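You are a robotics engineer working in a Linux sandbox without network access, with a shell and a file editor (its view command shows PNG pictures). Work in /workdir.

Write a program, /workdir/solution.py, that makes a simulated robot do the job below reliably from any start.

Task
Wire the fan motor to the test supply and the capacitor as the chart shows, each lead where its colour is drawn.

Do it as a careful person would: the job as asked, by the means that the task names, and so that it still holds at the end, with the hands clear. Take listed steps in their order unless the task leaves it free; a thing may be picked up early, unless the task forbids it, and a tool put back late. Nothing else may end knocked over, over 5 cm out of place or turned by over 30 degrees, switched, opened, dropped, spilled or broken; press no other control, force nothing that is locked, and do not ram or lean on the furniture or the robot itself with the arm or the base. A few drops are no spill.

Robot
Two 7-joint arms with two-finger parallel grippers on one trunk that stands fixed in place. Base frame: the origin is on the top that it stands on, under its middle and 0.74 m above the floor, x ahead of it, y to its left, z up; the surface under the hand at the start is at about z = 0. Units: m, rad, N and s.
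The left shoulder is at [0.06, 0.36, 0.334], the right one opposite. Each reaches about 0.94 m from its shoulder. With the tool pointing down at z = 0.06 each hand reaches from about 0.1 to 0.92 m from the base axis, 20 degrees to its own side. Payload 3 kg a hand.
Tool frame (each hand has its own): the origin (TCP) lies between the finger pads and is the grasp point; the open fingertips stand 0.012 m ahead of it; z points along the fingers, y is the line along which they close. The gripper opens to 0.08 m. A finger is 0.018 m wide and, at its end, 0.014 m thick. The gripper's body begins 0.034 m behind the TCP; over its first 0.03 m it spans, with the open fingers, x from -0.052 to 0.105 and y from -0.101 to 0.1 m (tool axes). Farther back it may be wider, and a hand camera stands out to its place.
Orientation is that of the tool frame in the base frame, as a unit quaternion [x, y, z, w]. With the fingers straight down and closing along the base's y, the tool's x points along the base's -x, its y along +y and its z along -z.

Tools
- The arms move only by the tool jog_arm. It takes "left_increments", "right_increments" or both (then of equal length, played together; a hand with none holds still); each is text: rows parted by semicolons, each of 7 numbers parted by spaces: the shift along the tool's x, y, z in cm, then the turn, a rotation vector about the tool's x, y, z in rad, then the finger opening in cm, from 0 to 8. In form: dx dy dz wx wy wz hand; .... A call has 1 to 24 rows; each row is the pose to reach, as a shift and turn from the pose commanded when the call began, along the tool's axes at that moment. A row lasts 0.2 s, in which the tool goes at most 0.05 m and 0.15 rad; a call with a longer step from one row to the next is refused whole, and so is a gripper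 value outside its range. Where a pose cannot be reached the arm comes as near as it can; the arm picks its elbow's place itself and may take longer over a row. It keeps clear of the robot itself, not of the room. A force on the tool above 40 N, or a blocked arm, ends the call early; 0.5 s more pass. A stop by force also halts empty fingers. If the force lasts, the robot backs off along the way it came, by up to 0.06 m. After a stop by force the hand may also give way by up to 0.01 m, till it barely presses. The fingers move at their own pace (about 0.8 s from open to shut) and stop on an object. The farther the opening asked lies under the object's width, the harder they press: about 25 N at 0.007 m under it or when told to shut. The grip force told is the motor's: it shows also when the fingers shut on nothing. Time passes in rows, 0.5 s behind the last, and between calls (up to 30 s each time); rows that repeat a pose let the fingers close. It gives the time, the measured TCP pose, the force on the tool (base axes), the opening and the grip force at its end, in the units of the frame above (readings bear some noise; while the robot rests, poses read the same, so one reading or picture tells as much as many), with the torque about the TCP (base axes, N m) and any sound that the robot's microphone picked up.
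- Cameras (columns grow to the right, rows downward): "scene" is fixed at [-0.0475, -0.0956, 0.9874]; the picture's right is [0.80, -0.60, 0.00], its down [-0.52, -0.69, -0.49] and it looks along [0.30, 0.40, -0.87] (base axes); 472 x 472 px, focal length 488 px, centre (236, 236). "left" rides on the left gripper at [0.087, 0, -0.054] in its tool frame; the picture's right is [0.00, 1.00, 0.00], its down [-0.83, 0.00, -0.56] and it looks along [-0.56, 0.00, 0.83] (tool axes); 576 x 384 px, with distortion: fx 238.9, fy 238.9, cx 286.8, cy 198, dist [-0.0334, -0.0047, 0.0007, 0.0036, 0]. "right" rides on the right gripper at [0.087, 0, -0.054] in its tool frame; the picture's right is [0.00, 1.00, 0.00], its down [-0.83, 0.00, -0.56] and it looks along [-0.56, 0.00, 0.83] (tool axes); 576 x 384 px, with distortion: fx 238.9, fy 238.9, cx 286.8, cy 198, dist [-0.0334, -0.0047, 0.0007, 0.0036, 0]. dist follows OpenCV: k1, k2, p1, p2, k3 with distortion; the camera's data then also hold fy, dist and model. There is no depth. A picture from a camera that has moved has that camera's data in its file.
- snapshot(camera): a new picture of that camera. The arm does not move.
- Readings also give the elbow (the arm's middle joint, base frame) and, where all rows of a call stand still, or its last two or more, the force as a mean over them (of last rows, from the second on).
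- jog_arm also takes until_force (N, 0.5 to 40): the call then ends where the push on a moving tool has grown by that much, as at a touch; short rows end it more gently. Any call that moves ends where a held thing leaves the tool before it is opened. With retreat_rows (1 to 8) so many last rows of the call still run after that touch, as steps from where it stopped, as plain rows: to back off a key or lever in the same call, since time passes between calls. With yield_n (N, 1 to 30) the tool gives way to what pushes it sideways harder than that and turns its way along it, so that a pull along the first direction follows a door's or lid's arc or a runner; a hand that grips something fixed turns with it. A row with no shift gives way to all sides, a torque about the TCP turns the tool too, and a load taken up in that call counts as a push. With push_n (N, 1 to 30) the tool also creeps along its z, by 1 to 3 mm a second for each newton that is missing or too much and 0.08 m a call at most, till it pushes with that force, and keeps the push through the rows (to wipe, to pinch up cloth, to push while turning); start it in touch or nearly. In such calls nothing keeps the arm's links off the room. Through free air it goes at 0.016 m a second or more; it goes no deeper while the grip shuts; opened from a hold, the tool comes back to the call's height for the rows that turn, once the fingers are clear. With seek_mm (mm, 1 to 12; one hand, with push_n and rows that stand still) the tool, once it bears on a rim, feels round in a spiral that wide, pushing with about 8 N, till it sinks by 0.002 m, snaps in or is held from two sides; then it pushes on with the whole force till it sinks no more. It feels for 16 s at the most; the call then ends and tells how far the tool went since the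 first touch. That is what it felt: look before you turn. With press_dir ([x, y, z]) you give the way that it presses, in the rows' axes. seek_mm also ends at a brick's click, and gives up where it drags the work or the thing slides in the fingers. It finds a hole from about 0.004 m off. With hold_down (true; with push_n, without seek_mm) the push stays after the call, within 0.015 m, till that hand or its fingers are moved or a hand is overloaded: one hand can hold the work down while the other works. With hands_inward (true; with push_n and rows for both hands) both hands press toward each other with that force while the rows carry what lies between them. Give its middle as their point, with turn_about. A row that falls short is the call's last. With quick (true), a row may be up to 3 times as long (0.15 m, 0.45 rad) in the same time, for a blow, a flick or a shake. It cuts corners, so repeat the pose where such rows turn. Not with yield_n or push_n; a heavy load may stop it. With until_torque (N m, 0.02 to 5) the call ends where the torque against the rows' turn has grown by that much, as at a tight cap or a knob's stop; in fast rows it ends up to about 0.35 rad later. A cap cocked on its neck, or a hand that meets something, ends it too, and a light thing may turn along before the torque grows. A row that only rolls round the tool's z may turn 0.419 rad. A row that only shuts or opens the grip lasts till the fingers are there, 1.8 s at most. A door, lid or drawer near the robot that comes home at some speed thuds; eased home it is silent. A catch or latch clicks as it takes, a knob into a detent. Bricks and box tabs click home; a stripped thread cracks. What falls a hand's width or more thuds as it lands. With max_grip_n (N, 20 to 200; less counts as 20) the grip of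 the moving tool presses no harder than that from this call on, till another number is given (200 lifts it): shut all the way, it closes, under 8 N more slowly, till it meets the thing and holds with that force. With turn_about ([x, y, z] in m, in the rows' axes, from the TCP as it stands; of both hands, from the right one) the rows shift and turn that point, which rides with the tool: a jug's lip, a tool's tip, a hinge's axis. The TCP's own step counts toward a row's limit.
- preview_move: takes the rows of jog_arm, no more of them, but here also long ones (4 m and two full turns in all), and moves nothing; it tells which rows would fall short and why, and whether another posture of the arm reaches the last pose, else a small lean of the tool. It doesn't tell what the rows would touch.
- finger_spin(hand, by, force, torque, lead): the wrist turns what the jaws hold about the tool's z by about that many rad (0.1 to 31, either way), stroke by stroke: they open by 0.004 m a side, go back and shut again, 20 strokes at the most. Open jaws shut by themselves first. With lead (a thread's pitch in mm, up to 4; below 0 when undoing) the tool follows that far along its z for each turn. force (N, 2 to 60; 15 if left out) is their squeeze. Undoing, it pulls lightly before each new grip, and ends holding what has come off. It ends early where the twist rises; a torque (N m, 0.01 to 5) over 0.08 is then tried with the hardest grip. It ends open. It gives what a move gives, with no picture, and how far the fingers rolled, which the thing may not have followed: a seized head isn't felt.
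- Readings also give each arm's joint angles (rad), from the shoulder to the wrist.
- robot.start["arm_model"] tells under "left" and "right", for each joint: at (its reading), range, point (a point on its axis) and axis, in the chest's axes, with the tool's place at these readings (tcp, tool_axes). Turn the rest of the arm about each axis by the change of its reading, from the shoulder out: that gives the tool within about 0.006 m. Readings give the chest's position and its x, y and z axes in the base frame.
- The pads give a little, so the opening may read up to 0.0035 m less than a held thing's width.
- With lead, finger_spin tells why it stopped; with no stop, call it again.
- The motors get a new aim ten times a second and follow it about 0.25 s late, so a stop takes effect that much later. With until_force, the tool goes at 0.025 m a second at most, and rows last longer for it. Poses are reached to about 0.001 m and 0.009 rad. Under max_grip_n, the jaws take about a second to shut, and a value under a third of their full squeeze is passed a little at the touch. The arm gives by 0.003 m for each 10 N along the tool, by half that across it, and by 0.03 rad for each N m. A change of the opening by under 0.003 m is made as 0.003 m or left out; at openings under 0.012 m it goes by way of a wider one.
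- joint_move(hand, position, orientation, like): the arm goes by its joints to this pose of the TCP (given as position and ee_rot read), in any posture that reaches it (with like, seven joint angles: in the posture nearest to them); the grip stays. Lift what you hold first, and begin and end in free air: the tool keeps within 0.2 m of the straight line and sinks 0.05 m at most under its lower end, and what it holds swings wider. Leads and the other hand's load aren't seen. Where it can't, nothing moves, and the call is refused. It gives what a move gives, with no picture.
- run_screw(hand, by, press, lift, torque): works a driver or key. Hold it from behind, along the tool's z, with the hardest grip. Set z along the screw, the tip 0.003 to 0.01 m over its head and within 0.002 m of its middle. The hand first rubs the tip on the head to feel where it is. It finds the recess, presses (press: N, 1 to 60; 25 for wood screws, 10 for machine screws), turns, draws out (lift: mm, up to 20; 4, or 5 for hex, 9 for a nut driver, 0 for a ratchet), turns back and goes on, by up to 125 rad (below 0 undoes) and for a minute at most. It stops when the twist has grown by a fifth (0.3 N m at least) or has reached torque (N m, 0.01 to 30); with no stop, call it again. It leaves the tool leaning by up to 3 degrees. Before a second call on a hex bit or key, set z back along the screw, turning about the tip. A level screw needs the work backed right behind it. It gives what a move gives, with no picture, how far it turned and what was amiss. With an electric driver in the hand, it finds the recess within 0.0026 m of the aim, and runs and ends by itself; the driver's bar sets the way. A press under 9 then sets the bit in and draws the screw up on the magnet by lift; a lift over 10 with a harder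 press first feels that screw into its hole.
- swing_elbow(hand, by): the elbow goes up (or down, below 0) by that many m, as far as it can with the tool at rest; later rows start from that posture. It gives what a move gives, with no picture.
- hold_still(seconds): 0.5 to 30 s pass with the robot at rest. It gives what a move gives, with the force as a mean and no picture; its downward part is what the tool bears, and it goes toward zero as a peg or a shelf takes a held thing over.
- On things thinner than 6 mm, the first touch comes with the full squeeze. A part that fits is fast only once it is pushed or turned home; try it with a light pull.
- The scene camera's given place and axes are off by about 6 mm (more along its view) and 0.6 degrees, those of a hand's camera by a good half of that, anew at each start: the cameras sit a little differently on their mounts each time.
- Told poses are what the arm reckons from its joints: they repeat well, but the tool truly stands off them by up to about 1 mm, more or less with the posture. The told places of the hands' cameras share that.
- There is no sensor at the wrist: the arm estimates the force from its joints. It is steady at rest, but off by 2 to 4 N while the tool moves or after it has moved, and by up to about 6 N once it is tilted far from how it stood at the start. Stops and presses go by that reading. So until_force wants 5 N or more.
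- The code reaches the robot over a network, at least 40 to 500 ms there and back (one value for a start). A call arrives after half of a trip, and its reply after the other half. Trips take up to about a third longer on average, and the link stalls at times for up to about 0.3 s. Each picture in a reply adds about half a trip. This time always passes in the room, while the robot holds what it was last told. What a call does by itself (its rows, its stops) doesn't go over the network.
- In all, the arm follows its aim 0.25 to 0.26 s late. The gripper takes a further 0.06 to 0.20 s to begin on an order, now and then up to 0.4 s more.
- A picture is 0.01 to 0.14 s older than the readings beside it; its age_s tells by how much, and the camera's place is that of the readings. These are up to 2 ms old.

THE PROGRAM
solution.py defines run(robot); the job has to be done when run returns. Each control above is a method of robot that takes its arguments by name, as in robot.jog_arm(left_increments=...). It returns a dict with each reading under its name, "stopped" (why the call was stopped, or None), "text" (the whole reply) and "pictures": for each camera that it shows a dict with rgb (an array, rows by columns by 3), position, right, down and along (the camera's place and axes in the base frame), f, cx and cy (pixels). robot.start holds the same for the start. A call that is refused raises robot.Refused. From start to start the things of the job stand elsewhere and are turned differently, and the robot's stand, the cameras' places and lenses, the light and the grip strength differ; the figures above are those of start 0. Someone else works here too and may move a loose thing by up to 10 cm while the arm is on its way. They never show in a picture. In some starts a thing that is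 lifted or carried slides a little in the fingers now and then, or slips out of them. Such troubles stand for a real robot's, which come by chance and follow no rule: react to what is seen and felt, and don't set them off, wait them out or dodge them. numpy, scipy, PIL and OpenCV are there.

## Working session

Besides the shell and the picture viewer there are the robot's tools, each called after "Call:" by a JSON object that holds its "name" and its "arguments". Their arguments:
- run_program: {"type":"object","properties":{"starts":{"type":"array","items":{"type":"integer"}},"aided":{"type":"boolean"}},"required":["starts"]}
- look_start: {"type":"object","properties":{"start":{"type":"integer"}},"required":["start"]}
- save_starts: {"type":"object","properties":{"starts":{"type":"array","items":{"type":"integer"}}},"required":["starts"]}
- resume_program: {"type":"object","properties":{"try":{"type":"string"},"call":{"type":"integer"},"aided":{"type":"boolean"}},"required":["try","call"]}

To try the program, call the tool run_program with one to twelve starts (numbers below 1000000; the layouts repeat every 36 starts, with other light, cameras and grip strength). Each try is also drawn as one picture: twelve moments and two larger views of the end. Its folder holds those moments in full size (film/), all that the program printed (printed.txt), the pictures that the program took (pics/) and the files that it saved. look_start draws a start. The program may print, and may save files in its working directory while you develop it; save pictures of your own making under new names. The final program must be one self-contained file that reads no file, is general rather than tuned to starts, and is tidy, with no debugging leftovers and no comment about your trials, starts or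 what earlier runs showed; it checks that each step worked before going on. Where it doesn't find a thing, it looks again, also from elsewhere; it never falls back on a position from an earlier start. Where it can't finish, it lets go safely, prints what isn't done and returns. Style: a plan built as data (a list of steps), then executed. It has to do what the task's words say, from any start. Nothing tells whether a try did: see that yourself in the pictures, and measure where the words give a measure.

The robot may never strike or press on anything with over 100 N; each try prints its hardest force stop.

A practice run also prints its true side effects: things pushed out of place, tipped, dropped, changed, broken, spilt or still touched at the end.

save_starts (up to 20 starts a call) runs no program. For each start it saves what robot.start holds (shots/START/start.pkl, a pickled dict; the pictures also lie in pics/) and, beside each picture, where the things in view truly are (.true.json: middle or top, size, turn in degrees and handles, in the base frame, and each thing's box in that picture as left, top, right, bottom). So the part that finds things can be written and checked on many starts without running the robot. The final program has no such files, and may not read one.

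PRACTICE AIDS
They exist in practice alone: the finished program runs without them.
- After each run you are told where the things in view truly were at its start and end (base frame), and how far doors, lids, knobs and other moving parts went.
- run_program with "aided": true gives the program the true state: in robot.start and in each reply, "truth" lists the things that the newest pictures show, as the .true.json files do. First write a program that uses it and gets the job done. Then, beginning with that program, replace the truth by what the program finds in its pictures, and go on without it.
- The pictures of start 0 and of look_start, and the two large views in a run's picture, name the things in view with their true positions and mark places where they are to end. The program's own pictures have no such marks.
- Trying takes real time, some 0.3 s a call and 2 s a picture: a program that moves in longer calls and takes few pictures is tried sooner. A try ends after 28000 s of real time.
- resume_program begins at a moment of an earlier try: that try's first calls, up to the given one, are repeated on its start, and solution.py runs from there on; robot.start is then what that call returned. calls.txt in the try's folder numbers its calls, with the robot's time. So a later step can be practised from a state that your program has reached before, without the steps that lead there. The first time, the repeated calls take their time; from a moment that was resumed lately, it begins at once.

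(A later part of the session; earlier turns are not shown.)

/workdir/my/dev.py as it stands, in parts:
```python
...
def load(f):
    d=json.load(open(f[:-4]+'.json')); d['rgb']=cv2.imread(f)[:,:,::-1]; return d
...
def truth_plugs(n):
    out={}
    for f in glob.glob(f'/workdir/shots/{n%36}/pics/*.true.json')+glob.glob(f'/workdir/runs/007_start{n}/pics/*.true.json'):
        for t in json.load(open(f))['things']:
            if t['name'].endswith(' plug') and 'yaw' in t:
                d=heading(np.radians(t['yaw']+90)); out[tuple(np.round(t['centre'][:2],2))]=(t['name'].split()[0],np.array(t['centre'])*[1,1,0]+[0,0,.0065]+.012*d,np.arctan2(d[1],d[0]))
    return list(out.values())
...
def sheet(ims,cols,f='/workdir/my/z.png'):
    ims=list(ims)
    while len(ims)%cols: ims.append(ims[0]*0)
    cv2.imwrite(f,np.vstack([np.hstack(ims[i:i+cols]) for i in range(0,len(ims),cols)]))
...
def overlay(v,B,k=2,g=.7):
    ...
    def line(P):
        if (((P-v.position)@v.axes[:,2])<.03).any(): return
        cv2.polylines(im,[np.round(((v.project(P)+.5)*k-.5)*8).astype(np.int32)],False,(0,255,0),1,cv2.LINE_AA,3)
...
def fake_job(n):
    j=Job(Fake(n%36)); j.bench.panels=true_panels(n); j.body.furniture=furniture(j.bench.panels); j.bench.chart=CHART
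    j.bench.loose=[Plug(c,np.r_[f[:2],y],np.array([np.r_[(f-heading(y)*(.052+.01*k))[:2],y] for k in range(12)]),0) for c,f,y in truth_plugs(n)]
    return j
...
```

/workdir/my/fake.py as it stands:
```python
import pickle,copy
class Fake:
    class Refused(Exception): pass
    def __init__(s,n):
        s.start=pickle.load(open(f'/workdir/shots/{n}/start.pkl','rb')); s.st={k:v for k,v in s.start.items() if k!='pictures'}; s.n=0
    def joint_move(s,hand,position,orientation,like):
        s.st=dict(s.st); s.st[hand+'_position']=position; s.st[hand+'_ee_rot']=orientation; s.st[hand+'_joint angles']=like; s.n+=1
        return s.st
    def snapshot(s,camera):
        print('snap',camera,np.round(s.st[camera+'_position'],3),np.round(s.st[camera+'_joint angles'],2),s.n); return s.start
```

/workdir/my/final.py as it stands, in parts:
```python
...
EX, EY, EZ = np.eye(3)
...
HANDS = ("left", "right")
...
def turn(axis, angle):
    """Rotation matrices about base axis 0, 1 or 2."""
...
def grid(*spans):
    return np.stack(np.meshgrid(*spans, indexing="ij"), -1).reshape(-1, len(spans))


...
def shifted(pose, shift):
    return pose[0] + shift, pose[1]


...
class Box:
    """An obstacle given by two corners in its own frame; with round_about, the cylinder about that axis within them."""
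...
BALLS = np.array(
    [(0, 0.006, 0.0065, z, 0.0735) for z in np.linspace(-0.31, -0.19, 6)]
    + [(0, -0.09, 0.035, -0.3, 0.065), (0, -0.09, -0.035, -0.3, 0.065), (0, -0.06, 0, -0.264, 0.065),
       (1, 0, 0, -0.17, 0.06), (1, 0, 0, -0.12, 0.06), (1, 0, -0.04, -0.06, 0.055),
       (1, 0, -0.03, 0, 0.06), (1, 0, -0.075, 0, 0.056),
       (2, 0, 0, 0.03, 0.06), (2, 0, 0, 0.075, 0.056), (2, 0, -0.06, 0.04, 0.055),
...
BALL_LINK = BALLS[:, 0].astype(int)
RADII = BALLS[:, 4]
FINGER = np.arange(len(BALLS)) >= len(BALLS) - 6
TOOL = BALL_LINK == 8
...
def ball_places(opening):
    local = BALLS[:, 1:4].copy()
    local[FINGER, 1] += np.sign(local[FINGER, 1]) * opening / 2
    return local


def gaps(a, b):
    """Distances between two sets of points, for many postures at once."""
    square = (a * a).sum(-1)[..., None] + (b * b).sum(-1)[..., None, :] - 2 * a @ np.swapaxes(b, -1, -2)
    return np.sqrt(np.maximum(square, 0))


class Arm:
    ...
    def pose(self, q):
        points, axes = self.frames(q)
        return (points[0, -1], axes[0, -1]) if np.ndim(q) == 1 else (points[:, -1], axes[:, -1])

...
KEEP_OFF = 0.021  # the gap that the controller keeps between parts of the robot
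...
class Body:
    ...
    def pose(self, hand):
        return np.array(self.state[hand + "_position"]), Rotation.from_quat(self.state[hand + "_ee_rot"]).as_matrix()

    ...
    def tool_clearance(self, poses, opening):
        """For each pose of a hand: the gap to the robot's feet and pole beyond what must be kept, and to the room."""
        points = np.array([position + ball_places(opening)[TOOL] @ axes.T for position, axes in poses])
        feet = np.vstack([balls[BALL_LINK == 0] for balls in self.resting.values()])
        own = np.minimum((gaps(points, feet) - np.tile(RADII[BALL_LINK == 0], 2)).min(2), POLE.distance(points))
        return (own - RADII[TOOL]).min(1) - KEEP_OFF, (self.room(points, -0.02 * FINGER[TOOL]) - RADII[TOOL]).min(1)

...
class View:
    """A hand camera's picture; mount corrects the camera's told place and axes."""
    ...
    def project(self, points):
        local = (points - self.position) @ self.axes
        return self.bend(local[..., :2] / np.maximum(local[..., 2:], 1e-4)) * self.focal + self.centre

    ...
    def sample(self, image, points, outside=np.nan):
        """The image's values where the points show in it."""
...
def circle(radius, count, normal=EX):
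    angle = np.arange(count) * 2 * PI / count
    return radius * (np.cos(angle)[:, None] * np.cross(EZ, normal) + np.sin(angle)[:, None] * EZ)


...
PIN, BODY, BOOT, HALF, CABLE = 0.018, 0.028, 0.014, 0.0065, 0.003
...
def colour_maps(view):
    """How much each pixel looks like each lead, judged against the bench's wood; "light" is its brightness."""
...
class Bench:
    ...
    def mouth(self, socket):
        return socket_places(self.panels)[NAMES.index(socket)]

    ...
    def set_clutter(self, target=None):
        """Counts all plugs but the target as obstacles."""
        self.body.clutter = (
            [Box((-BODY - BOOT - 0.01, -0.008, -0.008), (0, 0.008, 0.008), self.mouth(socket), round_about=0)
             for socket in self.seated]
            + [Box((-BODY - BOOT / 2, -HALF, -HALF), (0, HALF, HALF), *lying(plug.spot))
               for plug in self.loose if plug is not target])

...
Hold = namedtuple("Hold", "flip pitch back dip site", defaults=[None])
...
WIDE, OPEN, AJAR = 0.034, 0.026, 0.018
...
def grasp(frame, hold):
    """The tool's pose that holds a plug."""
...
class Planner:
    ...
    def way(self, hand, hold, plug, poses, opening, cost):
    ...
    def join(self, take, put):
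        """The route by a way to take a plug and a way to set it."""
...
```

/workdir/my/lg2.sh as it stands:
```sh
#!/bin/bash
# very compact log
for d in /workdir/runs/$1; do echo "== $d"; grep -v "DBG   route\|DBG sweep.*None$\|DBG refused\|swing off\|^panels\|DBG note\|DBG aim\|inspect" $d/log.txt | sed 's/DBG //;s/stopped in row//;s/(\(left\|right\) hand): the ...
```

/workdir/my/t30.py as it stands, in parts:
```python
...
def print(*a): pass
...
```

```bash
cd /workdir && export OMP_NUM_THREADS=1 && cat my/rod.py; cat my/r17.py; python - <<'E'
exec(open('/workdir/my/dev.py').read())
ims=[]
for run,ns in (('056_start150',(181,369)),('056_start144',(219,403))):
    m=np.array(json.load(open(f'/workdir/runs/{run}/cal.json'))['mounts']['left'])
    V=[View(load(f'/workdir/runs/{run}/pics/{n:03d}_left.png'),m) for n in ns]
    P=grid(np.arange(.1,.33,.0015),np.arange(.2,.48,.0015),np.arange(0,.08,.0015))
    s=np.min([v.sample(colour_maps(v)['yellow'],P,0.0) for v in V],0); Q=P[s>.5]
    im=np.full((560,460,3),255,np.uint8); X=lambda p:(int((p[0]-.1)*2000),int((.48-p[1])*2000))
    for q in Q: cv2.circle(im,X(q),1,(0,int(255-q[2]*4000),int(q[2]*4000)),-1)
    cv2.circle(im,X((.116,.3035)),int(.0935*2000),(255,0,0)); cv2.line(im,X((.26,.2)),X((.26,.274)),(0,0,0),2); cv2.line(im,X((.26,.405)),X((.26,.48)),(0,0,0),2)
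    ims.append(im)
sheet(ims,2)
E
```

```text
# my own offline model of one lead (not used by the solution)
import mujoco, numpy as np
from scipy.spatial.transform import Rotation as R
def rest(N,L):
    D=(L-.1075)/2
    a=np.linspace(0,1,50); leg=np.c_[-D*a,-.008*(3*a*a-2*a**3)]; t=np.linspace(0,np.pi,50)
    P=np.vstack([leg,np.c_[-D-.034*np.sin(t),.026-.034*np.cos(t)],(leg*[1,-1]+[0,.052])[::-1]])
    s=np.r_[0,np.cumsum(np.linalg.norm(np.diff(P,axis=0),axis=1))]; u=np.linspace(0,s[-1],N+1)
    return np.c_[np.interp(u,s,P[:,0]),np.interp(u,s,P[:,1])]
class Rod:
    """plug A at spot; mate on side (+1: to the left of A's pin). plug frame origin = body front."""
    def __init__(s,spot,side,L=.34,EI=1.5e-4,tw=2.,N=16,w=.022,mp=.008,yld=9.,off=(0,0),extra='',end=1,fl=0,hand='<geom type="capsule" size=".008" fromto="0 0 0 0 0 .06"/>'):
        P=rest(N,L)*[1,side]; d=np.diff(P,axis=0); l=np.linalg.norm(d,axis=1); ang=np.unwrap(np.arctan2(d[:,1],d[:,0])); s.N=N; s.yld=yld; k=EI/l.mean()
        plug=f'<geom type="box" size=".014 .0065 .0065" pos="-.014 0 0" mass="{mp}"/><geom type="capsule" size=".002" fromto="0 0 0 .016 0 0" mass=".001"/><geom type="capsule" size=".003" fromto="-.028 0 0 -.036 0 0" mass=".0002"/>'
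        def J(f=1): return ''.join(f'<joint axis="{a}" frictionloss="{fl*k}" stiffness="{kk*f}" damping="{kk*.05}" armature="2e-6"/>' for a,kk in(('0 0 1',k),('0 1 0',k),('1 0 0',k*tw)))
        x='';prev=0;pos=-.041
        for i in range(N):
            x+=f'<body name="c{i}" pos="{pos} 0 0" euler="0 0 {ang[i]-prev}">{J(end if i==0 else 1)}<geom type="capsule" size=".002" fromto="0 0 0 {l[i]} 0 0" mass="{w*l[i]}"/>'; prev=ang[i]; pos=l[i]
        x+=f'<body name="B" pos="{pos} 0 0" euler="0 0 {-prev}">{J(end)}<body name="B2" pos=".041 0 0">{plug}</body></body>'+'</body>'*N
        ox,oy=off
        box=lambda x0,x1,y0,y1,h:f'<geom type="box" pos="{(x0+x1)/2+ox} {(y0+y1)/2+oy} {h/2}" size="{(x1-x0)/2} {(y1-y0)/2} {h/2}" contype="2" conaffinity="0"/>'
        xml=f'''<mujoco><compiler angle="radian"/><option timestep=".002" integrator="implicitfast"/><default><geom friction=".6" conaffinity="1" solref=".005 1"/></default><worldbody>
<geom type="plane" size="2 2 1"/><geom type="cylinder" size=".1 .1" pos=".06 .36 .1"/>{extra}
<body name="mA" mocap="true"/><body name="mB" mocap="true"/><body name="mF" mocap="true" pos="1 1 1">{hand}</body>
<body name="A" pos="{spot[0]} {spot[1]} .0066" euler="0 0 {spot[2]}"><freejoint/>{plug}{x}</body></worldbody>
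<equality><weld body1="mA" body2="A" relpose="0 0 0 1 0 0 0" active="false" solref=".006 1"/><weld body1="mB" body2="B2" relpose="0 0 0 1 0 0 0" active="false" solref=".006 1"/></equality></mujoco>'''
        s.m=mujoco.MjModel.from_xml_string(xml); s.d=mujoco.MjData(s.m); mujoco.mj_forward(s.m,s.d); s.ids=[s.m.body(f'c{i}').id for i in range(N)]+[s.m.body('B').id]
        s.body=[s.m.body('A').id,s.m.body('B2').id]; s.step(.3)
    def step(s,t):
        for _ in range(int(t/.02)):
            mujoco.mj_step(s.m,s.d,10)
            if s.yld<9:
                e=(s.d.qpos[7:]-s.m.qpos_spring[7:]).reshape(-1,3); n=np.linalg.norm(e[:,:2],axis=1,keepdims=True)+1e-9
                s.m.qpos_spring[7:]+=(np.c_[e[:,:2]*np.maximum(n-s.yld,0)/n,0*n]).ravel()
    def pose(s,i): return s.d.xpos[s.body[i]].copy(),s.d.xmat[s.body[i]].reshape(3,3).copy()
    def put(s,i,p,a): s.d.mocap_pos[i]=p; s.d.mocap_quat[i]=R.from_matrix(a).as_quat()[[3,0,1,2]]
    def move(s,i,*poses,v=.12):
        cur=s.pose(i); s.put(i,*cur); s.d.eq_active[i]=1
        for p,a in poses:
            p=np.array(p,float); a=a if np.ndim(a)==2 else R.from_euler('ZYX',a,degrees=True).as_matrix()
            rv=R.from_matrix(cur[1].T@a).as_rotvec(); n=int(max(np.linalg.norm(p-cur[0])/v,np.linalg.norm(rv)/1.2)/.02)+1
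            for t in np.arange(1,n+1)/n: s.put(i,cur[0]+(p-cur[0])*t,cur[1]@R.from_rotvec(rv*t).as_matrix()); s.step(.02)
            cur=(p,a)
    def pts(s): return s.d.xpos[s.ids].copy()
    def minr(s):
        P=s.pts(); P=np.vstack([P,(P[1:]+P[:-1])/2]); return np.hypot(P[:,0]-.06,P[:,1]-.36).min()
def plot(curves,f='/workdir/my/z.png',cols=4,y0=.1,y1=.55):
    import cv2; ims=[]; k=700
    for name,Ps in curves:
        W=int((y1-y0)*k); im=np.full((310,W,3),255,np.uint8)
        T=lambda P:np.c_[(y1-P[:,1])*k,(.33-P[:,0])*k]; S=lambda P:np.c_[(y1-P[:,1])*k,305-P[:,2]*k]
        cv2.circle(im,(int((y1-.36)*k),int(.27*k)),int(.1*k),(200,200,200),1); im[205:]=245
        for j,P in enumerate(Ps):
            for F in (T,S): cv2.polylines(im,[F(np.array(P)).astype(np.int32)],False,[(0,0,0),(0,0,255),(255,0,0),(0,160,0)][j%4],1,cv2.LINE_AA)
        cv2.putText(im,name,(3,12),0,.4,(0,0,0),1); im[:,-1]=im[-1]=0; ims.append(im)
    while len(ims)%cols: ims.append(ims[0]*0+255)
    cv2.imwrite(f,np.vstack([np.hstack(ims[i:i+cols]) for i in range(0,len(ims),cols)]))
exec(open('/workdir/my/r16.py').read().split("if __name__=='__main__':\n    C=")[0])
import copy
def laid(spot,y1,top,h,kk):
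    k=dict(K,**kk); seated=(.245,.47) if y1<.45 else ()
    r=RD.Rod((spot[0],spot[1],np.radians(spot[2])),1,extra=scene(seated),**k); p,A=r.pose(0)
    r.move(0,(p+[0,0,.03],A),(top[:3],turn(2,np.radians(top[3]))),v=.05)
    r.move(0,((.235,.2,h+.1),np.eye(3)),((.235,.3,h),np.eye(3)),((.235,y1,max(h,.05)),np.eye(3)),((.235,y1,.042),np.eye(3)),((.26,y1,.042),np.eye(3)),v=.05); r.step(1)
    return r
def second(r,y0,via):
    r=copy.deepcopy(r); P1=r.pts(); p,A=r.pose(1); yaw=yawof(A)%(2*PI)
    R0=turn(2,yaw).T@A; X=turn(0,np.round(np.arctan2(R0[2,1],R0[1,1])/(PI/2))*PI/2)
    r.move(1,((p[0],p[1],.03),A),*[((x,y,z),turn(2,np.radians(a))@X) for x,y,z,a in via],v=.06); P2=r.pts()
    r.move(1,((.235,y0,.05),X),((.235,y0,.042),X),((.26,y0,.042),X),v=.06); r.step(1.5)
    return int(r.minr()*1000),[P1,P2,P1,r.pts()]
VIAS=[[(.13,.17,.03,255),(.16,.21,.05,270)],[(.13,.17,.03,255),(.17,.23,.05,270),(.21,.26,.06,315)],[(.1,.17,.03,240),(.14,.2,.04,240),(.19,.23,.06,290)],
      [(.1,.15,.03,225),(.13,.17,.04,225),(.17,.2,.05,270),(.22,.25,.06,320)],[(.15,.17,.03,270),(.21,.24,.06,315),(.235,.3,.06,350)],[(.12,.13,.1,260),(.17,.22,.12,260),(.19,.24,.08,290)]]
def run1(a):
    spot,y1,y0,top,h,kk=a; r=laid(spot,y1,top,h,kk)
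    return a,[second(r,y0,v) for v in VIAS]
if __name__=='__main__':
    C=cases(); jobs=[C[i]+((.22,-.05,.38,60),.05,kk) for kk in ({},dict(yld=.25),dict(yld=9),dict(yld=.35,w=.022,mp=.008)) for i in (0,3)]
    with Pool(2) as p: out=p.map(run1,jobs)
    for a,R in out: print(a[1],a[5],[r for r,_ in R])
    plot2([(f'{a[1]} {a[5]} r{r}',P) for a,R in out[:4] for r,P in R])
```

View /workdir/my/z.png

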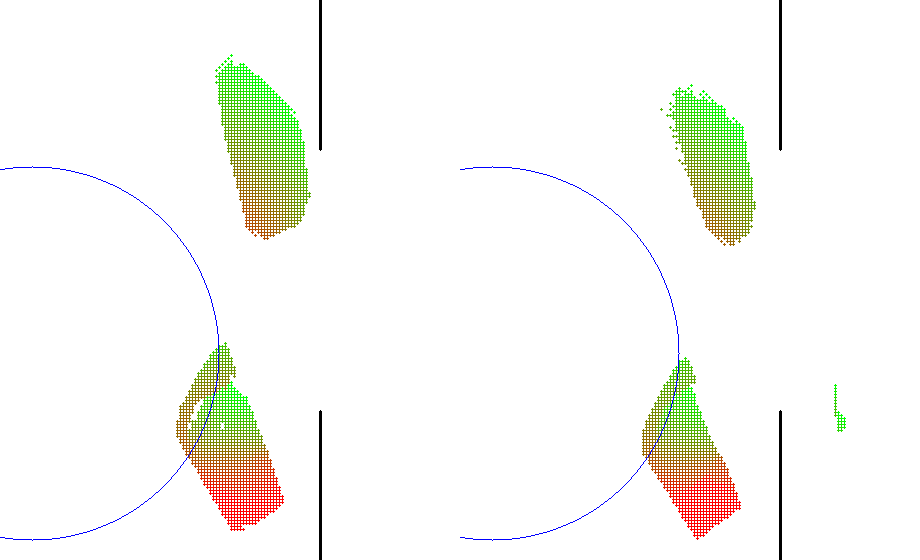

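```bash
cd /workdir && export OMP_NUM_THREADS=1 && cat my/r16.py | head -30; python - <<'E'
exec(open('/workdir/my/dev.py').read())
ims=[]
for run,ns in (('056_start150',(181,369)),('056_start144',(219,403))):
    m=np.array(json.load(open(f'/workdir/runs/{run}/cal.json'))['mounts']['left'])
    for n in ns:
        v=View(load(f'/workdir/runs/{run}/pics/{n:03d}_left.png'),m)
        im=overlay(v,[Box((-.0935,-.0935,.003),(.0935,.0935,.042),(.116,.3035,0),round_about=2)],2)
        c=(v.project(np.array([[.22,.29,.03]]))[0]*2).astype(int); ims.append(cv2.copyMakeBorder(im,300,300,300,300,0)[c[1]+130:c[1]+470,c[0]+50:c[0]+550])
sheet(ims,2)
E
```

```text
exec(open('/workdir/my/r15.py').read().split("if __name__=='__main__':\n    with Pool(2) as p: out")[0])
def hang(a):
    spot,y1,y0,top,h,kk=a; k=dict(K,**kk); seated=(.245,.47) if y1<.45 else ()
    r=RD.Rod((spot[0],spot[1],np.radians(spot[2])),1,extra=scene(seated),**k); p,A=r.pose(0)
    T=turn(2,np.radians(top[3]))
    r.move(0,(p+[0,0,.03],A),(top[:3],T),v=.05); P0=r.pts()
    r.move(0,((.235,.2,h+.1),np.eye(3)),((.235,.3,h),np.eye(3)),((.235,y1,max(h,.05)),np.eye(3)),((.235,y1,.042),np.eye(3)),((.26,y1,.042),np.eye(3)),v=.05); r.step(1)
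    P1=r.pts(); p,A=r.pose(1); yaw=yawof(A)%(2*PI); m=np.r_[p[:2],np.degrees(yaw)]
    # keep the roll that the mate lies with
    R0=turn(2,yaw).T@A; roll=np.round(np.arctan2(R0[2,1],R0[1,1])/(PI/2))*PI/2; X=turn(0,roll)
    spin=2*PI-yaw if yaw>1 else -yaw
    r.move(1,((p[0],p[1],.03),A),*[(q,B@X) for q,B in frames((p,A),y0,.035,spin)],v=.06); r.step(1.5)
    return a,np.r_[m,np.degrees(roll)],int(r.minr()*1000),[P0,P0,P1,r.pts()]
if __name__=='__main__':
    C=cases(); C=[C[i] for i in (0,1,2,3,6,9)]
    jobs=[c+(top,.05 if c[1]>.45 else .085,kk) for top,kk in (((.22,-.05,.38,0),{}),((.22,-.05,.38,60),{}),((.22,-.05,.38,0),dict(yld=.25))) for c in C]
    with Pool(2) as p: out=p.map(hang,jobs)
    for a,m,r,_ in out: print(a[1],a[0],a[3],a[5],'->',*m.round(2),r)
    plot2([(f'{a[0][0]},{a[0][1]},{a[0][2]} {a[1]} y{m[2]:.0f} r{r}',P) for a,m,r,P in out])
```

View /workdir/my/z.png

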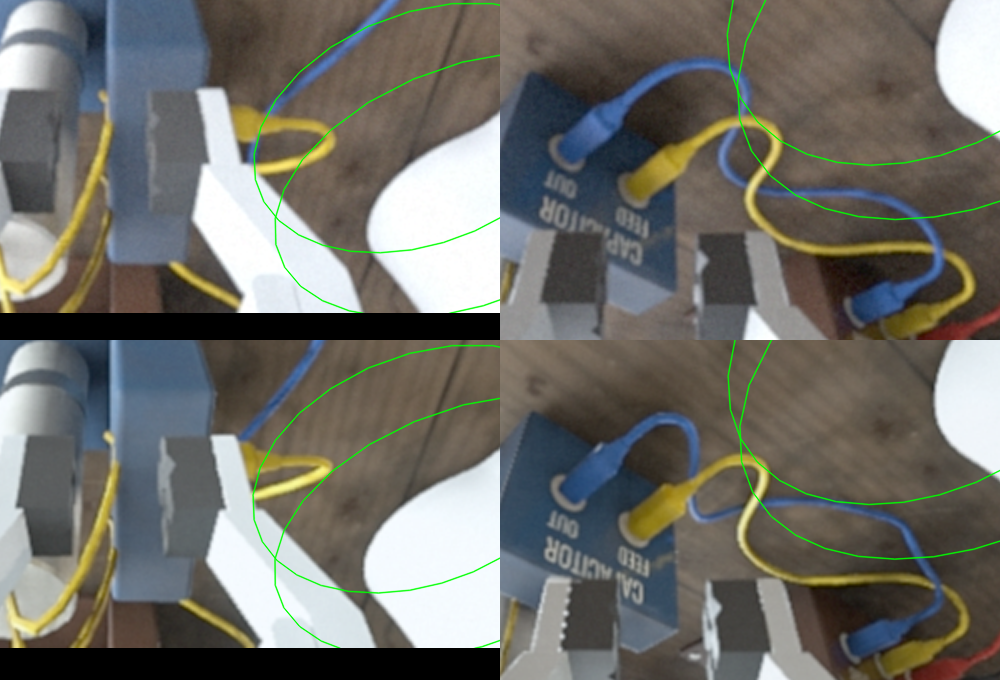

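```bash
cd /workdir && export OMP_NUM_THREADS=1; diff bak/src_054b/plan.py src/plan.py | grep '^<' | cut -c1-200 | head -50; diff bak/src_054b/task.py src/task.py | grep '^<' | cut -c1-200 | head -40
```

```text
<               for pitch in pitches for back in (0.003, 0.012, 0.016, 0.02, 0.024)]
<               for flip, pitches in ((0, (-40, -20, 0, 20)), (1, (-15, 0, 20, 40))) for pitch in pitches for back in (0.012, 0.022)]
< # A lead's first plug is lifted till the lead hangs free; it comes down to the motor so that the lead is laid out behind it.
< FROM_RIGHT = ((-0.045, -0.52, HANGING, 90), (-0.045, -0.45, 0.33, 90), (-0.04, -0.35, 0.19, 75), (-0.025, -0.27, 0.1, 15),
<               (-0.025, -0.19, 0.08, 0))
< # Where the panels stand close to that foot, a plug passes it high up, and there is no room to feed the slack.
< OVER_FOOT = FROM_RIGHT[:2] + ((-0.01, -0.33, 0.24, 60), (0.05, -0.19, 0.2, 0), (-0.025, -0.06, 0.14, 0))
< BESIDE_FOOT = ((-0.06, -0.07, 0.06, 315),)
< ASIDE = {CAPACITOR: ((0.09, -0.25, HANGING, 60), (0.22, -0.11, HALF, 60)), SUPPLY: ((0.09, 0.22, HANGING, -60), (0.23, 0.14, HALF, -60))}
< def overhang(hold):
<     """How much farther back a plug has to be gripped, once it is half way in, if it was taken at its very front."""
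<     return 0.01 * (hold.back < 0.01)
< 
< 
<             paths, lost = body.track(hand, q, [between(a, b, share) for a, b in zip(poses, poses[1:]) for share in (0, 0.5, 1)])
<         return [Way(hand, hold, plug, poses, opening, q[costs < BARRED], costs[costs < BARRED])] if costs.min() < BARRED else []
<         cramped = self.bench.panels[MOTOR, 0] - self.body.arms["left"].shoulder[0] < 0.175
<         from_right, to_capacitor = (OVER_FOOT, BESIDE_FOOT) if cramped else (FROM_RIGHT, FEEDING)
<         stations = {SUPPLY: TO_SUPPLY, CAPACITOR: to_capacitor, MOTOR: FROM_LEFT if PANEL_OF[partner] == SUPPLY else from_right}[panel]
<             paths.append([shifted(before, 0.035 * EZ), before, shifted(grasp(seat, hold), -overhang(hold) * EX)])
<         costs = (tightness(own, room) + 2 * ramp(own, 0.005, 0.002)).reshape(-1, 3).max(1)
<         costs += [roll ** 2 + 4 * (abs(roll) > 0.75) + 110 * (0.011 - gap) + 30 * abs(hold.back - 0.016) + 600 * overhang(hold)
<                 if (hand, hold[:2], roll) not in tried and sum((way.hand, way.hold[:2]) == (hand, hold[:2]) for way in ways) < 2:
<                     ways += [way._replace(via=self.approach(socket)) for way in self.way(hand, hold, None, paths[i], AJAR, costs[i])]
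<         return ways
<             cost += 3 * ((along < 0.015) & (aside < opening / 2 + 0.016) & (aside >= 0.008 * (lead.colour == plug.colour))).any()
<             own, room = self.body.tool_clearance([between(start, pose, i / 4) for start in starts for i in range(5)], opening)
<             costs = tightness(own - 0.005, room - 0.003).reshape(2, -1).max(1) + (0, 0.3) + 4 * abs(skew) + self.snag(plug, pose, opening)
<             found = self.ways_to_plug(plug, [(hand, hold._replace(site=site)) for hand in HANDS for hold in CABLE_HOLDS])
<         """The gaps that a carried plug must keep: to the room, to the air over the motor's panel, and the slack in its lead."""
<         """The tool's poses as it carries a plug from one pose to another: along a lane, and on through the given frames."""
<         effort = np.cumsum([0] + [norm(b[0] - a[0]) / 0.03 + angle_between(a[1], b[1]) / 0.2 for a, b in zip(frames, frames[1:])])
<         marks = np.interp(np.linspace(0, effort[-1], int(effort[-1]) + 3), effort, np.linspace(0, len(frames) - 1.000001, len(frames)))
<         carried = self.carrying(between(*take.poses, 0.55), put.via, between(*put.poses[:2], 0.55 if put.plug else 0.2), take.hold)
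<             alike = [way.hand == take.hand and angle_between(way.poses[1][1], take.poses[1][1]) < 0.3 for way, _ in pairs]
<                        norm(outline - body.arms["left"].shoulder * [1, 1, 0]).min(1) - 0.12, outline[..., 0].min(1) + 0.03], 0)
<         costs = 12 * shift + (0.8 if anchor is None else 2) * spin + 0.3 * np.abs(STAGES[:, 2]) + 5 * np.exp(-free.clip(0) / 0.025)
<             found, sure = fit_plug(view, colour_maps(view), colour, middle_of(spot)[:2], spot[2] + np.arange(-3, 4) * 0.12, 0.014)
<         body.jog(hand, [shifted(pose, shift) for shift in shifts], push_n=force, press_dir=(EX @ pose[1]).tolist(), **options)
<         """Pushes till the plug snaps in: steadily, then harder, then with a slight wiggle. A grip that slides is renewed."""
<                     self.regrip(hand, home, 0.006)
<     def regrip(self, hand, home, short):
<         """Takes a new grip on a plug whose pin rests in the hole, so far short of home."""
<         body.glide(hand, shifted(body.pose(hand), (home[0] - body.pose(hand)[0] - short) * EX), step=0.005)
<         first_home = shifted(home, overhang(way.hold) * EX)
<         if self.find_hole(hand, before, first_home, up):
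<             if overhang(way.hold) and not body.snapped:
<                 if body.pose(hand)[0][0] < home[0][0]:
<                     self.lever(hand, first_home, up)
<                 self.regrip(hand, body.pose(hand), overhang(way.hold))
<                 self.regrip(hand, home, 0.006)
<         if self.bench.partner(socket) in self.bench.seated or all(plug.spot[0] > face - 0.02 and (plug.cable[:, 0] > face - 0.08).all() for plug in plugs):
<         """What can be done toward seating a plug, the most direct first. After some tries either plug of the lead will do."""
<             self.tries += 2
```

```bash
cd /workdir && export OMP_NUM_THREADS=1 && cat > my/t75.py <<'E'
exec(open('/workdir/my/t30.py').read().split("def one")[0]); P=builtins.print
# best corridors (with own>1.5mm, room>1mm) over flip,pitch,roll,dip, with arm feasibility
def scan(a):
    n,s,seated=a; j=fake_job(n); b=j.bench; b.loose=[]; b.seated=set(seated); b.set_clutter(); out=[]
    d=np.arange(.004,.06,.001)
    for flip,pitch,roll,dip in product((0,1),range(-16,30,3),range(-54,55,3),(.004,.001)):
        g=grasp((b.mouth(s),turn(0,np.radians(roll))),Hold(flip,np.radians(pitch),0,dip))
        own,room=j.body.tool_clearance([shifted(g,-x*EX) for x in d],.016); ok=(own>.0015)&(room>.001)
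        if ok.any() and d[ok].min()<.025: out.append((d[ok].max()-max(d[ok].min(),.009),flip,pitch,roll,dip,d[ok].min(),d[ok].max(),g))
    out.sort(key=lambda o:-o[0]); txt=[]; cnt={}
    for w,flip,pitch,roll,dip,lo,hi,g in out[:250]:
        for hand in HANDS:
            key=hand,flip,roll>0,dip
            if cnt.get(key,0)>=2: continue
            W=j.planner.way(hand,None,None,[shifted(g,-min(hi,.04)*EX),shifted(g,-lo*EX)],AJAR,0)
            if W: cnt[key]=cnt.get(key,0)+1; txt.append(f'{hand[0]}{flip}/{pitch}/{roll}/d{dip*1e3:.0f}:{lo*1e3:.0f}-{hi*1e3:.0f}({W[0].costs.min():.1f})')
    return f'{a} '+' '.join(txt)
if __name__=='__main__':
    with Pool(2) as p:
        for o in p.imap(scan,[(10,'FEED',()),(10,'START',('LINK',)),(10,'START',()),(10,'LINK',('START',)),(10,'LINK',()),(32,'START',()),(32,'START',('LINK',)),(32,'LINK',()),(32,'FEED',()),(4,'START',()),(4,'LINK',())]): P(o)
E
time python my/t75.py
```

```text
(10, 'FEED', ()) l1/11/48/d1:11-27(2.2) r1/11/48/d1:11-27(1.8) l1/8/48/d1:16-31(2.2) r1/8/48/d1:16-31(1.8) l1/11/45/d4:11-23(2.5) r1/11/45/d4:11-23(1.8) r1/14/45/d4:9-19(1.9) l1/8/45/d4:15-19(2.5)
(10, 'START', ('LINK',)) l0/2/-21/d1:20-49(1.0) l0/-1/-21/d1:24-52(1.2) l1/-7/0/d1:17-43(1.6) l0/2/-18/d4:20-45(0.6) l0/8/-18/d4:14-38(0.4) l1/-4/0/d1:15-39(2.2) l1/-1/-15/d4:24-46(0.8) l1/2/-12/d4:20-39(1.3) l0/-4/3/d1:20-38(1.4) l1/-4/3/d1:20-38(2.6) l0/-7/3/d1:24-42(1.1) l1/-1/3/d1:16-32(2.9) l0/-4/3/d4:23-37(1.3) l1/-4/3/d4:23-37(2.6) l0/-4/6/d4:24-35(2.8) l1/-4/6/d4:24-35(2.9)
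(10, 'START', ()) l1/29/-45/d1:8-59(0.9) l0/29/-42/d1:4-58(1.3) l1/29/-42/d1:6-58(1.3) l1/29/-45/d4:11-59(0.9) l1/29/-42/d4:9-56(1.3) l0/23/-39/d1:11-58(1.8) l0/26/-39/d4:8-53(1.7) l0/29/-45/d4:19-59(0.9) l0/-4/3/d1:20-38(1.4) l1/-4/3/d1:20-38(2.6) l0/-7/3/d1:24-42(1.1) l1/-1/3/d1:16-32(2.9) l0/-4/3/d4:23-37(1.3) l1/-4/3/d4:23-37(2.6)
(10, 'LINK', ('START',)) l0/14/-30/d1:8-59(1.5) l0/14/-27/d4:9-59(2.2) l0/14/-27/d1:8-59(2.2) l0/14/-24/d4:9-59(1.6) l1/20/-21/d1:8-59(0.8) l1/20/-18/d1:7-59(0.7) l1/20/-15/d4:8-59(0.7) l1/23/-24/d4:7-59(1.1)
(10, 'LINK', ()) l0/14/-30/d1:8-59(1.5) l0/14/-27/d4:9-59(2.2) l0/14/-27/d1:8-59(2.2) l0/14/-24/d4:9-59(1.6) l1/20/-21/d1:8-59(0.8) l1/20/-18/d1:7-59(0.7) l1/20/-15/d4:8-59(0.7) l1/23/-24/d4:7-59(1.1)
(32, 'START', ()) l1/-7/0/d1:17-25(1.8) l1/-4/0/d1:15-21(2.3) l1/-1/-12/d4:23-25(2.0) l1/-4/-6/d4:24-26(2.2) l1/-1/3/d1:16-16(3.1) l1/2/3/d1:11-11(3.6)
(32, 'START', ('LINK',)) l1/-7/0/d1:17-25(1.8) l1/-4/0/d1:15-21(2.3) l1/-1/-12/d4:23-25(2.0) l1/-4/-6/d4:24-26(2.2) l1/-1/3/d1:16-16(3.1) l1/2/3/d1:11-11(3.6)
(32, 'LINK', ()) l1/29/-45/d1:8-49(1.2) l1/26/-45/d1:15-53(1.3) l1/29/-45/d4:11-48(1.3) l1/26/-45/d4:18-52(1.3) l0/20/-39/d1:15-48(2.2) l0/11/-30/d1:10-43(2.1) l0/26/-45/d4:23-52(1.1) l0/26/-39/d4:8-38(2.3) l0/-4/3/d1:23-34(1.6) l0/-4/3/d4:24-34(1.6) l0/-1/3/d1:20-29(1.9) l0/-1/3/d4:21-29(1.9)
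(32, 'FEED', ()) l1/14/48/d1:8-59(1.7) r1/14/48/d1:8-59(1.9) l1/17/48/d1:7-59(2.4) r1/17/48/d1:7-59(2.5) l1/11/45/d4:11-58(1.9) r1/11/45/d4:11-58(1.5) l1/14/45/d4:9-55(2.0) r1/14/45/d4:9-55(1.6) l0/20/39/d1:15-39(2.5) r0/20/39/d1:15-39(1.6) l0/11/30/d1:12-36(3.3) r0/11/30/d1:12-36(1.2) l0/26/39/d4:8-29(2.7) r0/26/39/d4:8-29(1.8) l0/11/27/d4:13-32(2.1) r0/11/27/d4:13-32(1.6) r1/-1/-15/d1:21-24(4.6) r1/-1/-15/d4:21-23(4.4) r1/-4/-15/d1:24-25(3.9) r1/2/-15/d4:19-19(4.8)
(4, 'START', ()) 
(4, 'LINK', ()) 
real	1m45.690s
user	3m26.264s
sys	0m2.270s
```

```bash
cd /workdir && export OMP_NUM_THREADS=1 && cat > my/t76.py <<'E'
exec(open('/workdir/my/t30.py').read().split("def one")[0]); P=builtins.print
j=fake_job(10); b=j.bench; b.loose=[]; b.set_clutter(); body=j.body; M=b.mouth('FEED')
def who(pose):
    pts=pose[0]+ball_places(.016)[TOOL]@pose[1].T
    feet=body.resting['left'][BALL_LINK==0]
    own=(gaps(pts,feet)-RADII[BALL_LINK==0]).min(1)-RADII[TOOL]-KEEP_OFF; room=body.room(pts,-.02*FINGER[TOOL])-RADII[TOOL]
    f=lambda g:' '.join(f'{(BALLS[TOOL][i,1:4]*1e3).astype(int)}:{g[i]*1e3:.1f}' for i in np.argsort(g)[:4])
    return 'own '+f(own)+'\n      room '+f(room)
for roll in (40,46,50):
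  for d in (.011,.026):
    P(roll,d,who(grasp((M,turn(0,np.radians(roll))),Hold(1,np.radians(11),d,.004))))
for depth in (-.002,.004):
  P('depth',depth)
  for tilt in (-15,-10,-5,0,5,10):
    row=[]
    for yaw in (-20,-10,-5,0,5,10,20):
        A=turn(2,np.radians(yaw))@turn(1,np.radians(tilt))@turn(0,np.radians(46)); o=M+depth*EX-A[:,0]*PIN
        own,room=body.tool_clearance([grasp((o,A),Hold(1,np.radians(11),.012,.004))],.013); row.append(f'{own[0]*1e3:5.1f}/{room[0]*1e3:5.1f}')
    P(f'{tilt:3d}',' | '.join(row))
E
python my/t76.py; grep -h "truly, at the end" -r runs/055_start63/*.txt runs/055_start65/*.txt | head -2; ls runs/055_start63; bash my/lg2.sh "055_start6[35]" 90 | cut -c1-200; python - <<'E'
exec(open('/workdir/my/dev.py').read())
for n in (10,27,29): print(n,[(c[0],*f[:2].round(3).tolist(),int(np.degrees(y))) for c,f,y in truth_plugs(n) if c in('yellow','blue')])
E
```

```text
40 0.011 own [-49 -15 -47]:9.6 [  0 -75 -82]:10.0 [-11 -91 -60]:10.0 [  0 -78 -56]:11.5
      room [ 83 -10 -61]:-0.6 [ 95 -10 -53]:1.2 [ 92   0 -62]:1.6 [ 14  41 -40]:1.7
40 0.026 own [-11 -91 -60]:-4.3 [  0 -75 -82]:-3.1 [  0 -78 -56]:-2.7 [-49 -15 -47]:-0.2
      room [ 95 -10 -53]:-4.4 [ 92   0 -62]:-0.4 [ 83 -10 -61]:1.3 [104 -10 -68]:7.1
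46 0.011 own [-49 -15 -47]:13.1 [-11 -91 -60]:13.9 [  0 -78 -56]:15.2 [  0 -75 -82]:15.9
      room [  0   0 -78]:0.9 [ 14  41 -40]:1.7 [ 14  24 -40]:1.7 [ 14   8 -40]:1.7
46 0.026 own [-11 -91 -60]:0.2 [  0 -78 -56]:1.5 [-11 -91 -40]:2.4 [  0 -75 -82]:3.4
      room [ 95 -10 -53]:2.4 [-11  91 -40]:4.0 [ 92   0 -62]:6.3 [ 11  91 -40]:6.9
50 0.011 own [-49 -15 -47]:15.3 [-11 -91 -60]:17.1 [  0 -78 -56]:18.1 [-11 -91 -40]:18.7
      room [-11  91 -40]:-2.7 [  0   0 -78]:-1.0 [ 11  91 -40]:-0.0 [ 14  33 -40]:1.7
50 0.026 own [-11 -91 -60]:3.7 [-11 -91 -40]:4.5 [  0 -78 -56]:4.7 [-49 -15 -47]:6.1
      room [-11  91 -40]:-2.7 [ 11  91 -40]:-0.0 [  0  78 -56]:2.7 [-11  91 -60]:5.9
depth -0.002
-15 -42.2/ -7.9 | -33.6/ -7.9 | -30.9/ -7.9 | -28.5/ -7.9 | -25.0/ -7.9 | -22.8/ -7.9 | -15.6/-10.8
-10 -32.1/ -4.3 | -25.7/ -4.3 | -23.6/ -4.3 | -21.9/ -4.3 | -19.2/ -4.3 | -16.8/ -4.3 | -11.5/-14.2
 -5 -29.5/ -0.3 | -17.1/ -0.3 | -15.1/ -0.3 | -14.0/ -0.3 | -12.1/ -1.3 | -10.7/ -6.3 |  -7.1/-15.2
  0 -25.8/  4.0 | -14.0/  4.0 |  -7.0/  4.0 |  -5.2/  2.6 |  -4.1/ -2.3 |  -4.2/ -6.9 |  -2.2/-13.7
  5 -22.8/  2.1 | -11.6/  3.2 |  -5.0/  4.2 |   2.0/  2.4 |   3.7/ -2.1 |   3.1/ -6.1 |   3.5/-11.2
 10 -18.5/ -0.3 |  -8.0/  3.4 |  -1.8/  6.8 |   4.8/  3.0 |  11.7/ -1.1 |  11.0/ -4.3 |  10.1/-10.8
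depth 0.004
-15 -37.6/ -7.9 | -29.0/ -7.9 | -25.7/ -7.9 | -23.6/ -7.9 | -20.4/ -7.9 | -17.7/ -7.9 | -11.1/-12.1
-10 -27.8/ -4.3 | -21.0/ -4.3 | -18.2/ -4.3 | -16.8/ -4.3 | -14.3/ -4.3 | -11.5/ -5.3 |  -6.7/-13.2
 -5 -25.2/ -0.3 | -13.4/ -0.3 |  -9.6/ -0.3 |  -8.7/ -0.3 |  -7.0/ -1.8 |  -5.3/ -5.8 |  -2.1/-11.9
  0 -21.4/  4.0 | -10.2/  4.0 |  -3.5/  4.0 |   0.2/  2.4 |   1.2/ -1.5 |   1.3/ -4.9 |   3.0/ -9.2
  5 -18.3/  2.4 |  -7.7/  5.3 |  -1.3/  7.2 |   5.6/  3.3 |   9.4/ -0.2 |   8.7/ -2.9 |   9.0/ -8.7
 10 -13.9/  1.7 |  -3.9/  7.7 |   2.1/  8.3 |   8.6/  4.8 |  15.3/  1.8 |  16.7/ -1.5 |  15.6/ -7.7
cal.json
calls.txt
film
film.png
log.txt
pics
printed.txt
snap06.pkl
snap07.pkl
snap08.pkl
snap09.pkl
snap10.pkl
snap11.pkl
snap12.pkl
snap13.pkl
snap14.pkl
snap15.pkl
snap16.pkl
snap17.pkl
snap18.pkl
snap19.pkl
snap20.pkl
snap21.pkl
snap22.pkl
snap23.pkl
snap24.pkl
snap25.pkl
snap26.pkl
snap27.pkl
snap28.pkl
snap29.pkl
solution.py
== /workdir/runs/055_start63

GO yellow(0.107,0.211,54) r0/20 skew -> (0.430,0.165,60) cost 8.7 t 77 snap 7
there is no way to take the yellow lead to LINK
GO yellow(0.425,0.165,77) l1/20/-15/16 S cost 19.9 t 245 snap 13 |p12 [-3.7 -0.1 -0.2] [-2 1 1] sunk13.3  |p28 [0.9 0.5 0.6] SNAP[-30 -2 0]  |p15 [0.9 0.4 0.5] SNAP[-16 1 4]  |pE [0.8 0.4 0.4] SNAP[-7
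GO red(0.127,0.766,-113) l1/40 -> (0.441,0.836,-60) cost 2.4 t 404 snap 16
GO black(-0.004,0.694,-70) l1/11/-15/16 S cost 3.5 t 484 snap 19 |p12 [-11.1 -0.9 -2. ] [-1 -2 1] sunk7.8  |p28 [-5. -0.8 -0.4] [-24 0 4]  |p28 [-4.6 -0.7 -0.3] [-27 -1 6]  |pS8 [-0.3 -0.6 -0.2] SNAP[
GO black(0.124,0.866,67) l1/35/-10/16 S cost 1.8 t 582 snap 21 |p12 [-5.2 -0.3 0.8] [-2 1 2] sunk7.4  |p28 [-0.8 -0.2 0.9] SNAP[-26 -4 -1]  |p15 [-0.8 -0.2 0.8] SNAP[-14 -2 1]  |pE [-0.8 -0.2 0.7] SNA
GO red(0.441,0.835,-65) l1/20/-10/16 S cost 4.0 t 638 snap 23 |p12 [-13. 1. 2.3] [-2 0 2] sunk4.7  |p28 [-12.9 1.1 2.4] [-29 0 1]  |p14 [-12.9 1. 2.2] [-15 0 9]  |p14 [-12.8 0.7 1.2] [-14 2 12]  |p14 
GO red(0.115,0.824,72) l1/35/-10/16 S cost 1.7 t 786 snap 25 |p12 [-5.9 -0.2 0.9] [-1 0 3] sunk7.7  |p28 [-4.2 -0.6 1.3] [-28 -3 2]  |p28 [-4.2 -0.5 1.3] [-28 -3 2]  |pS8 [-0.6 -0.6 0.5] SNAP[-1 0 2] 
end 881.8 ['COMMON', 'LINK', 'LIVE', 'MAIN', 'NEUTRAL'] |Not wired: START, FEED, OUT
== /workdir/runs/055_start65

GO yellow(0.045,0.244,84) r0/20 skew -> (0.430,0.164,60) cost 11.2 t 100 snap 8
GO yellow(0.422,0.175,103) l1/20/-15/16 S cost 21.5 t 239 snap 12 |p12 [-9.8 1. 1.3] [ 0 1 -1] sunk6.1  |p28 [-9.7 1. 1.3] [-23 -2 -3]  |p14 [-9.5 1. 1.1] [-11 1 5]  |p14 [-7.7 0.3 0.1] [-15 1 7]  |p1
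GO black(0.066,0.746,-83) l1/11/-15/16 S cost 3.5 t 410 snap 15 |p12 [-4.3 0.5 1.1] [0 0 2] sunk6.8  |p28 [-3.4 0.3 1.4] [-30 1 0]  |p28 [-3.4 0.3 1.4] [-30 1 0]  |KNOCK 14 passed its limit at 42 N (t
GO black(0.118,0.867,71) l1/35/-10/16 S cost 1.9 t 548 snap 17 |p12 [-2.4 -0.7 1. ] [ 0 -1 -1] sunk12.5  |p28 [ 1.4 -0.8 1.1] SNAP[-25 -3 -2]  |p15 [ 1.5 -0.7 1.1] SNAP[-15 -2 -2]  |pE [ 1.5 -0.7 1. ]
GO red(0.192,0.804,-83) l1/35/-10/16 S cost 4.0 t 607 snap 19 |p12 [0.8 0.3 0.4] SNAP[ 2 -1 -4] sunk5.8  |p15 [0.9 0.5 0.6] SNAP[-14 -2 -4]  |pE [0.8 0.4 0.6] SNAP[-10 -1 -4] 
GO red(0.100,0.813,74) l1/35/-10/16 S cost 1.6 t 710 snap 21 |p12 [-3. -0.3 0.4] [-1 -2 -2] sunk8.0  |p28 [ 1.7 -0.1 0.5] SNAP[-28 -6 -1]  |p15 [ 1.7 -0.1 0.4] SNAP[-16 -4 -1]  |pE [ 1.7 -0.1 0.3] SNA
end 803.4 ['COMMON', 'LINK', 'LIVE', 'MAIN', 'NEUTRAL'] |Not wired: START, FEED, OUT
10 [('y', 0.102, 0.239, 74), ('y', 0.152, 0.224, 74), ('b', 0.198, 0.135, 95), ('b', 0.25, 0.14, 95)]
27 [('y', 0.064, 0.241, 54), ('y', 0.106, 0.21, 54), ('b', 0.303, 0.184, 80), ('b', 0.355, 0.175, 80)]
29 [('y', -0.008, 0.25, 84), ('y', 0.043, 0.245, 84), ('b', 0.257, 0.18, 94)]
```

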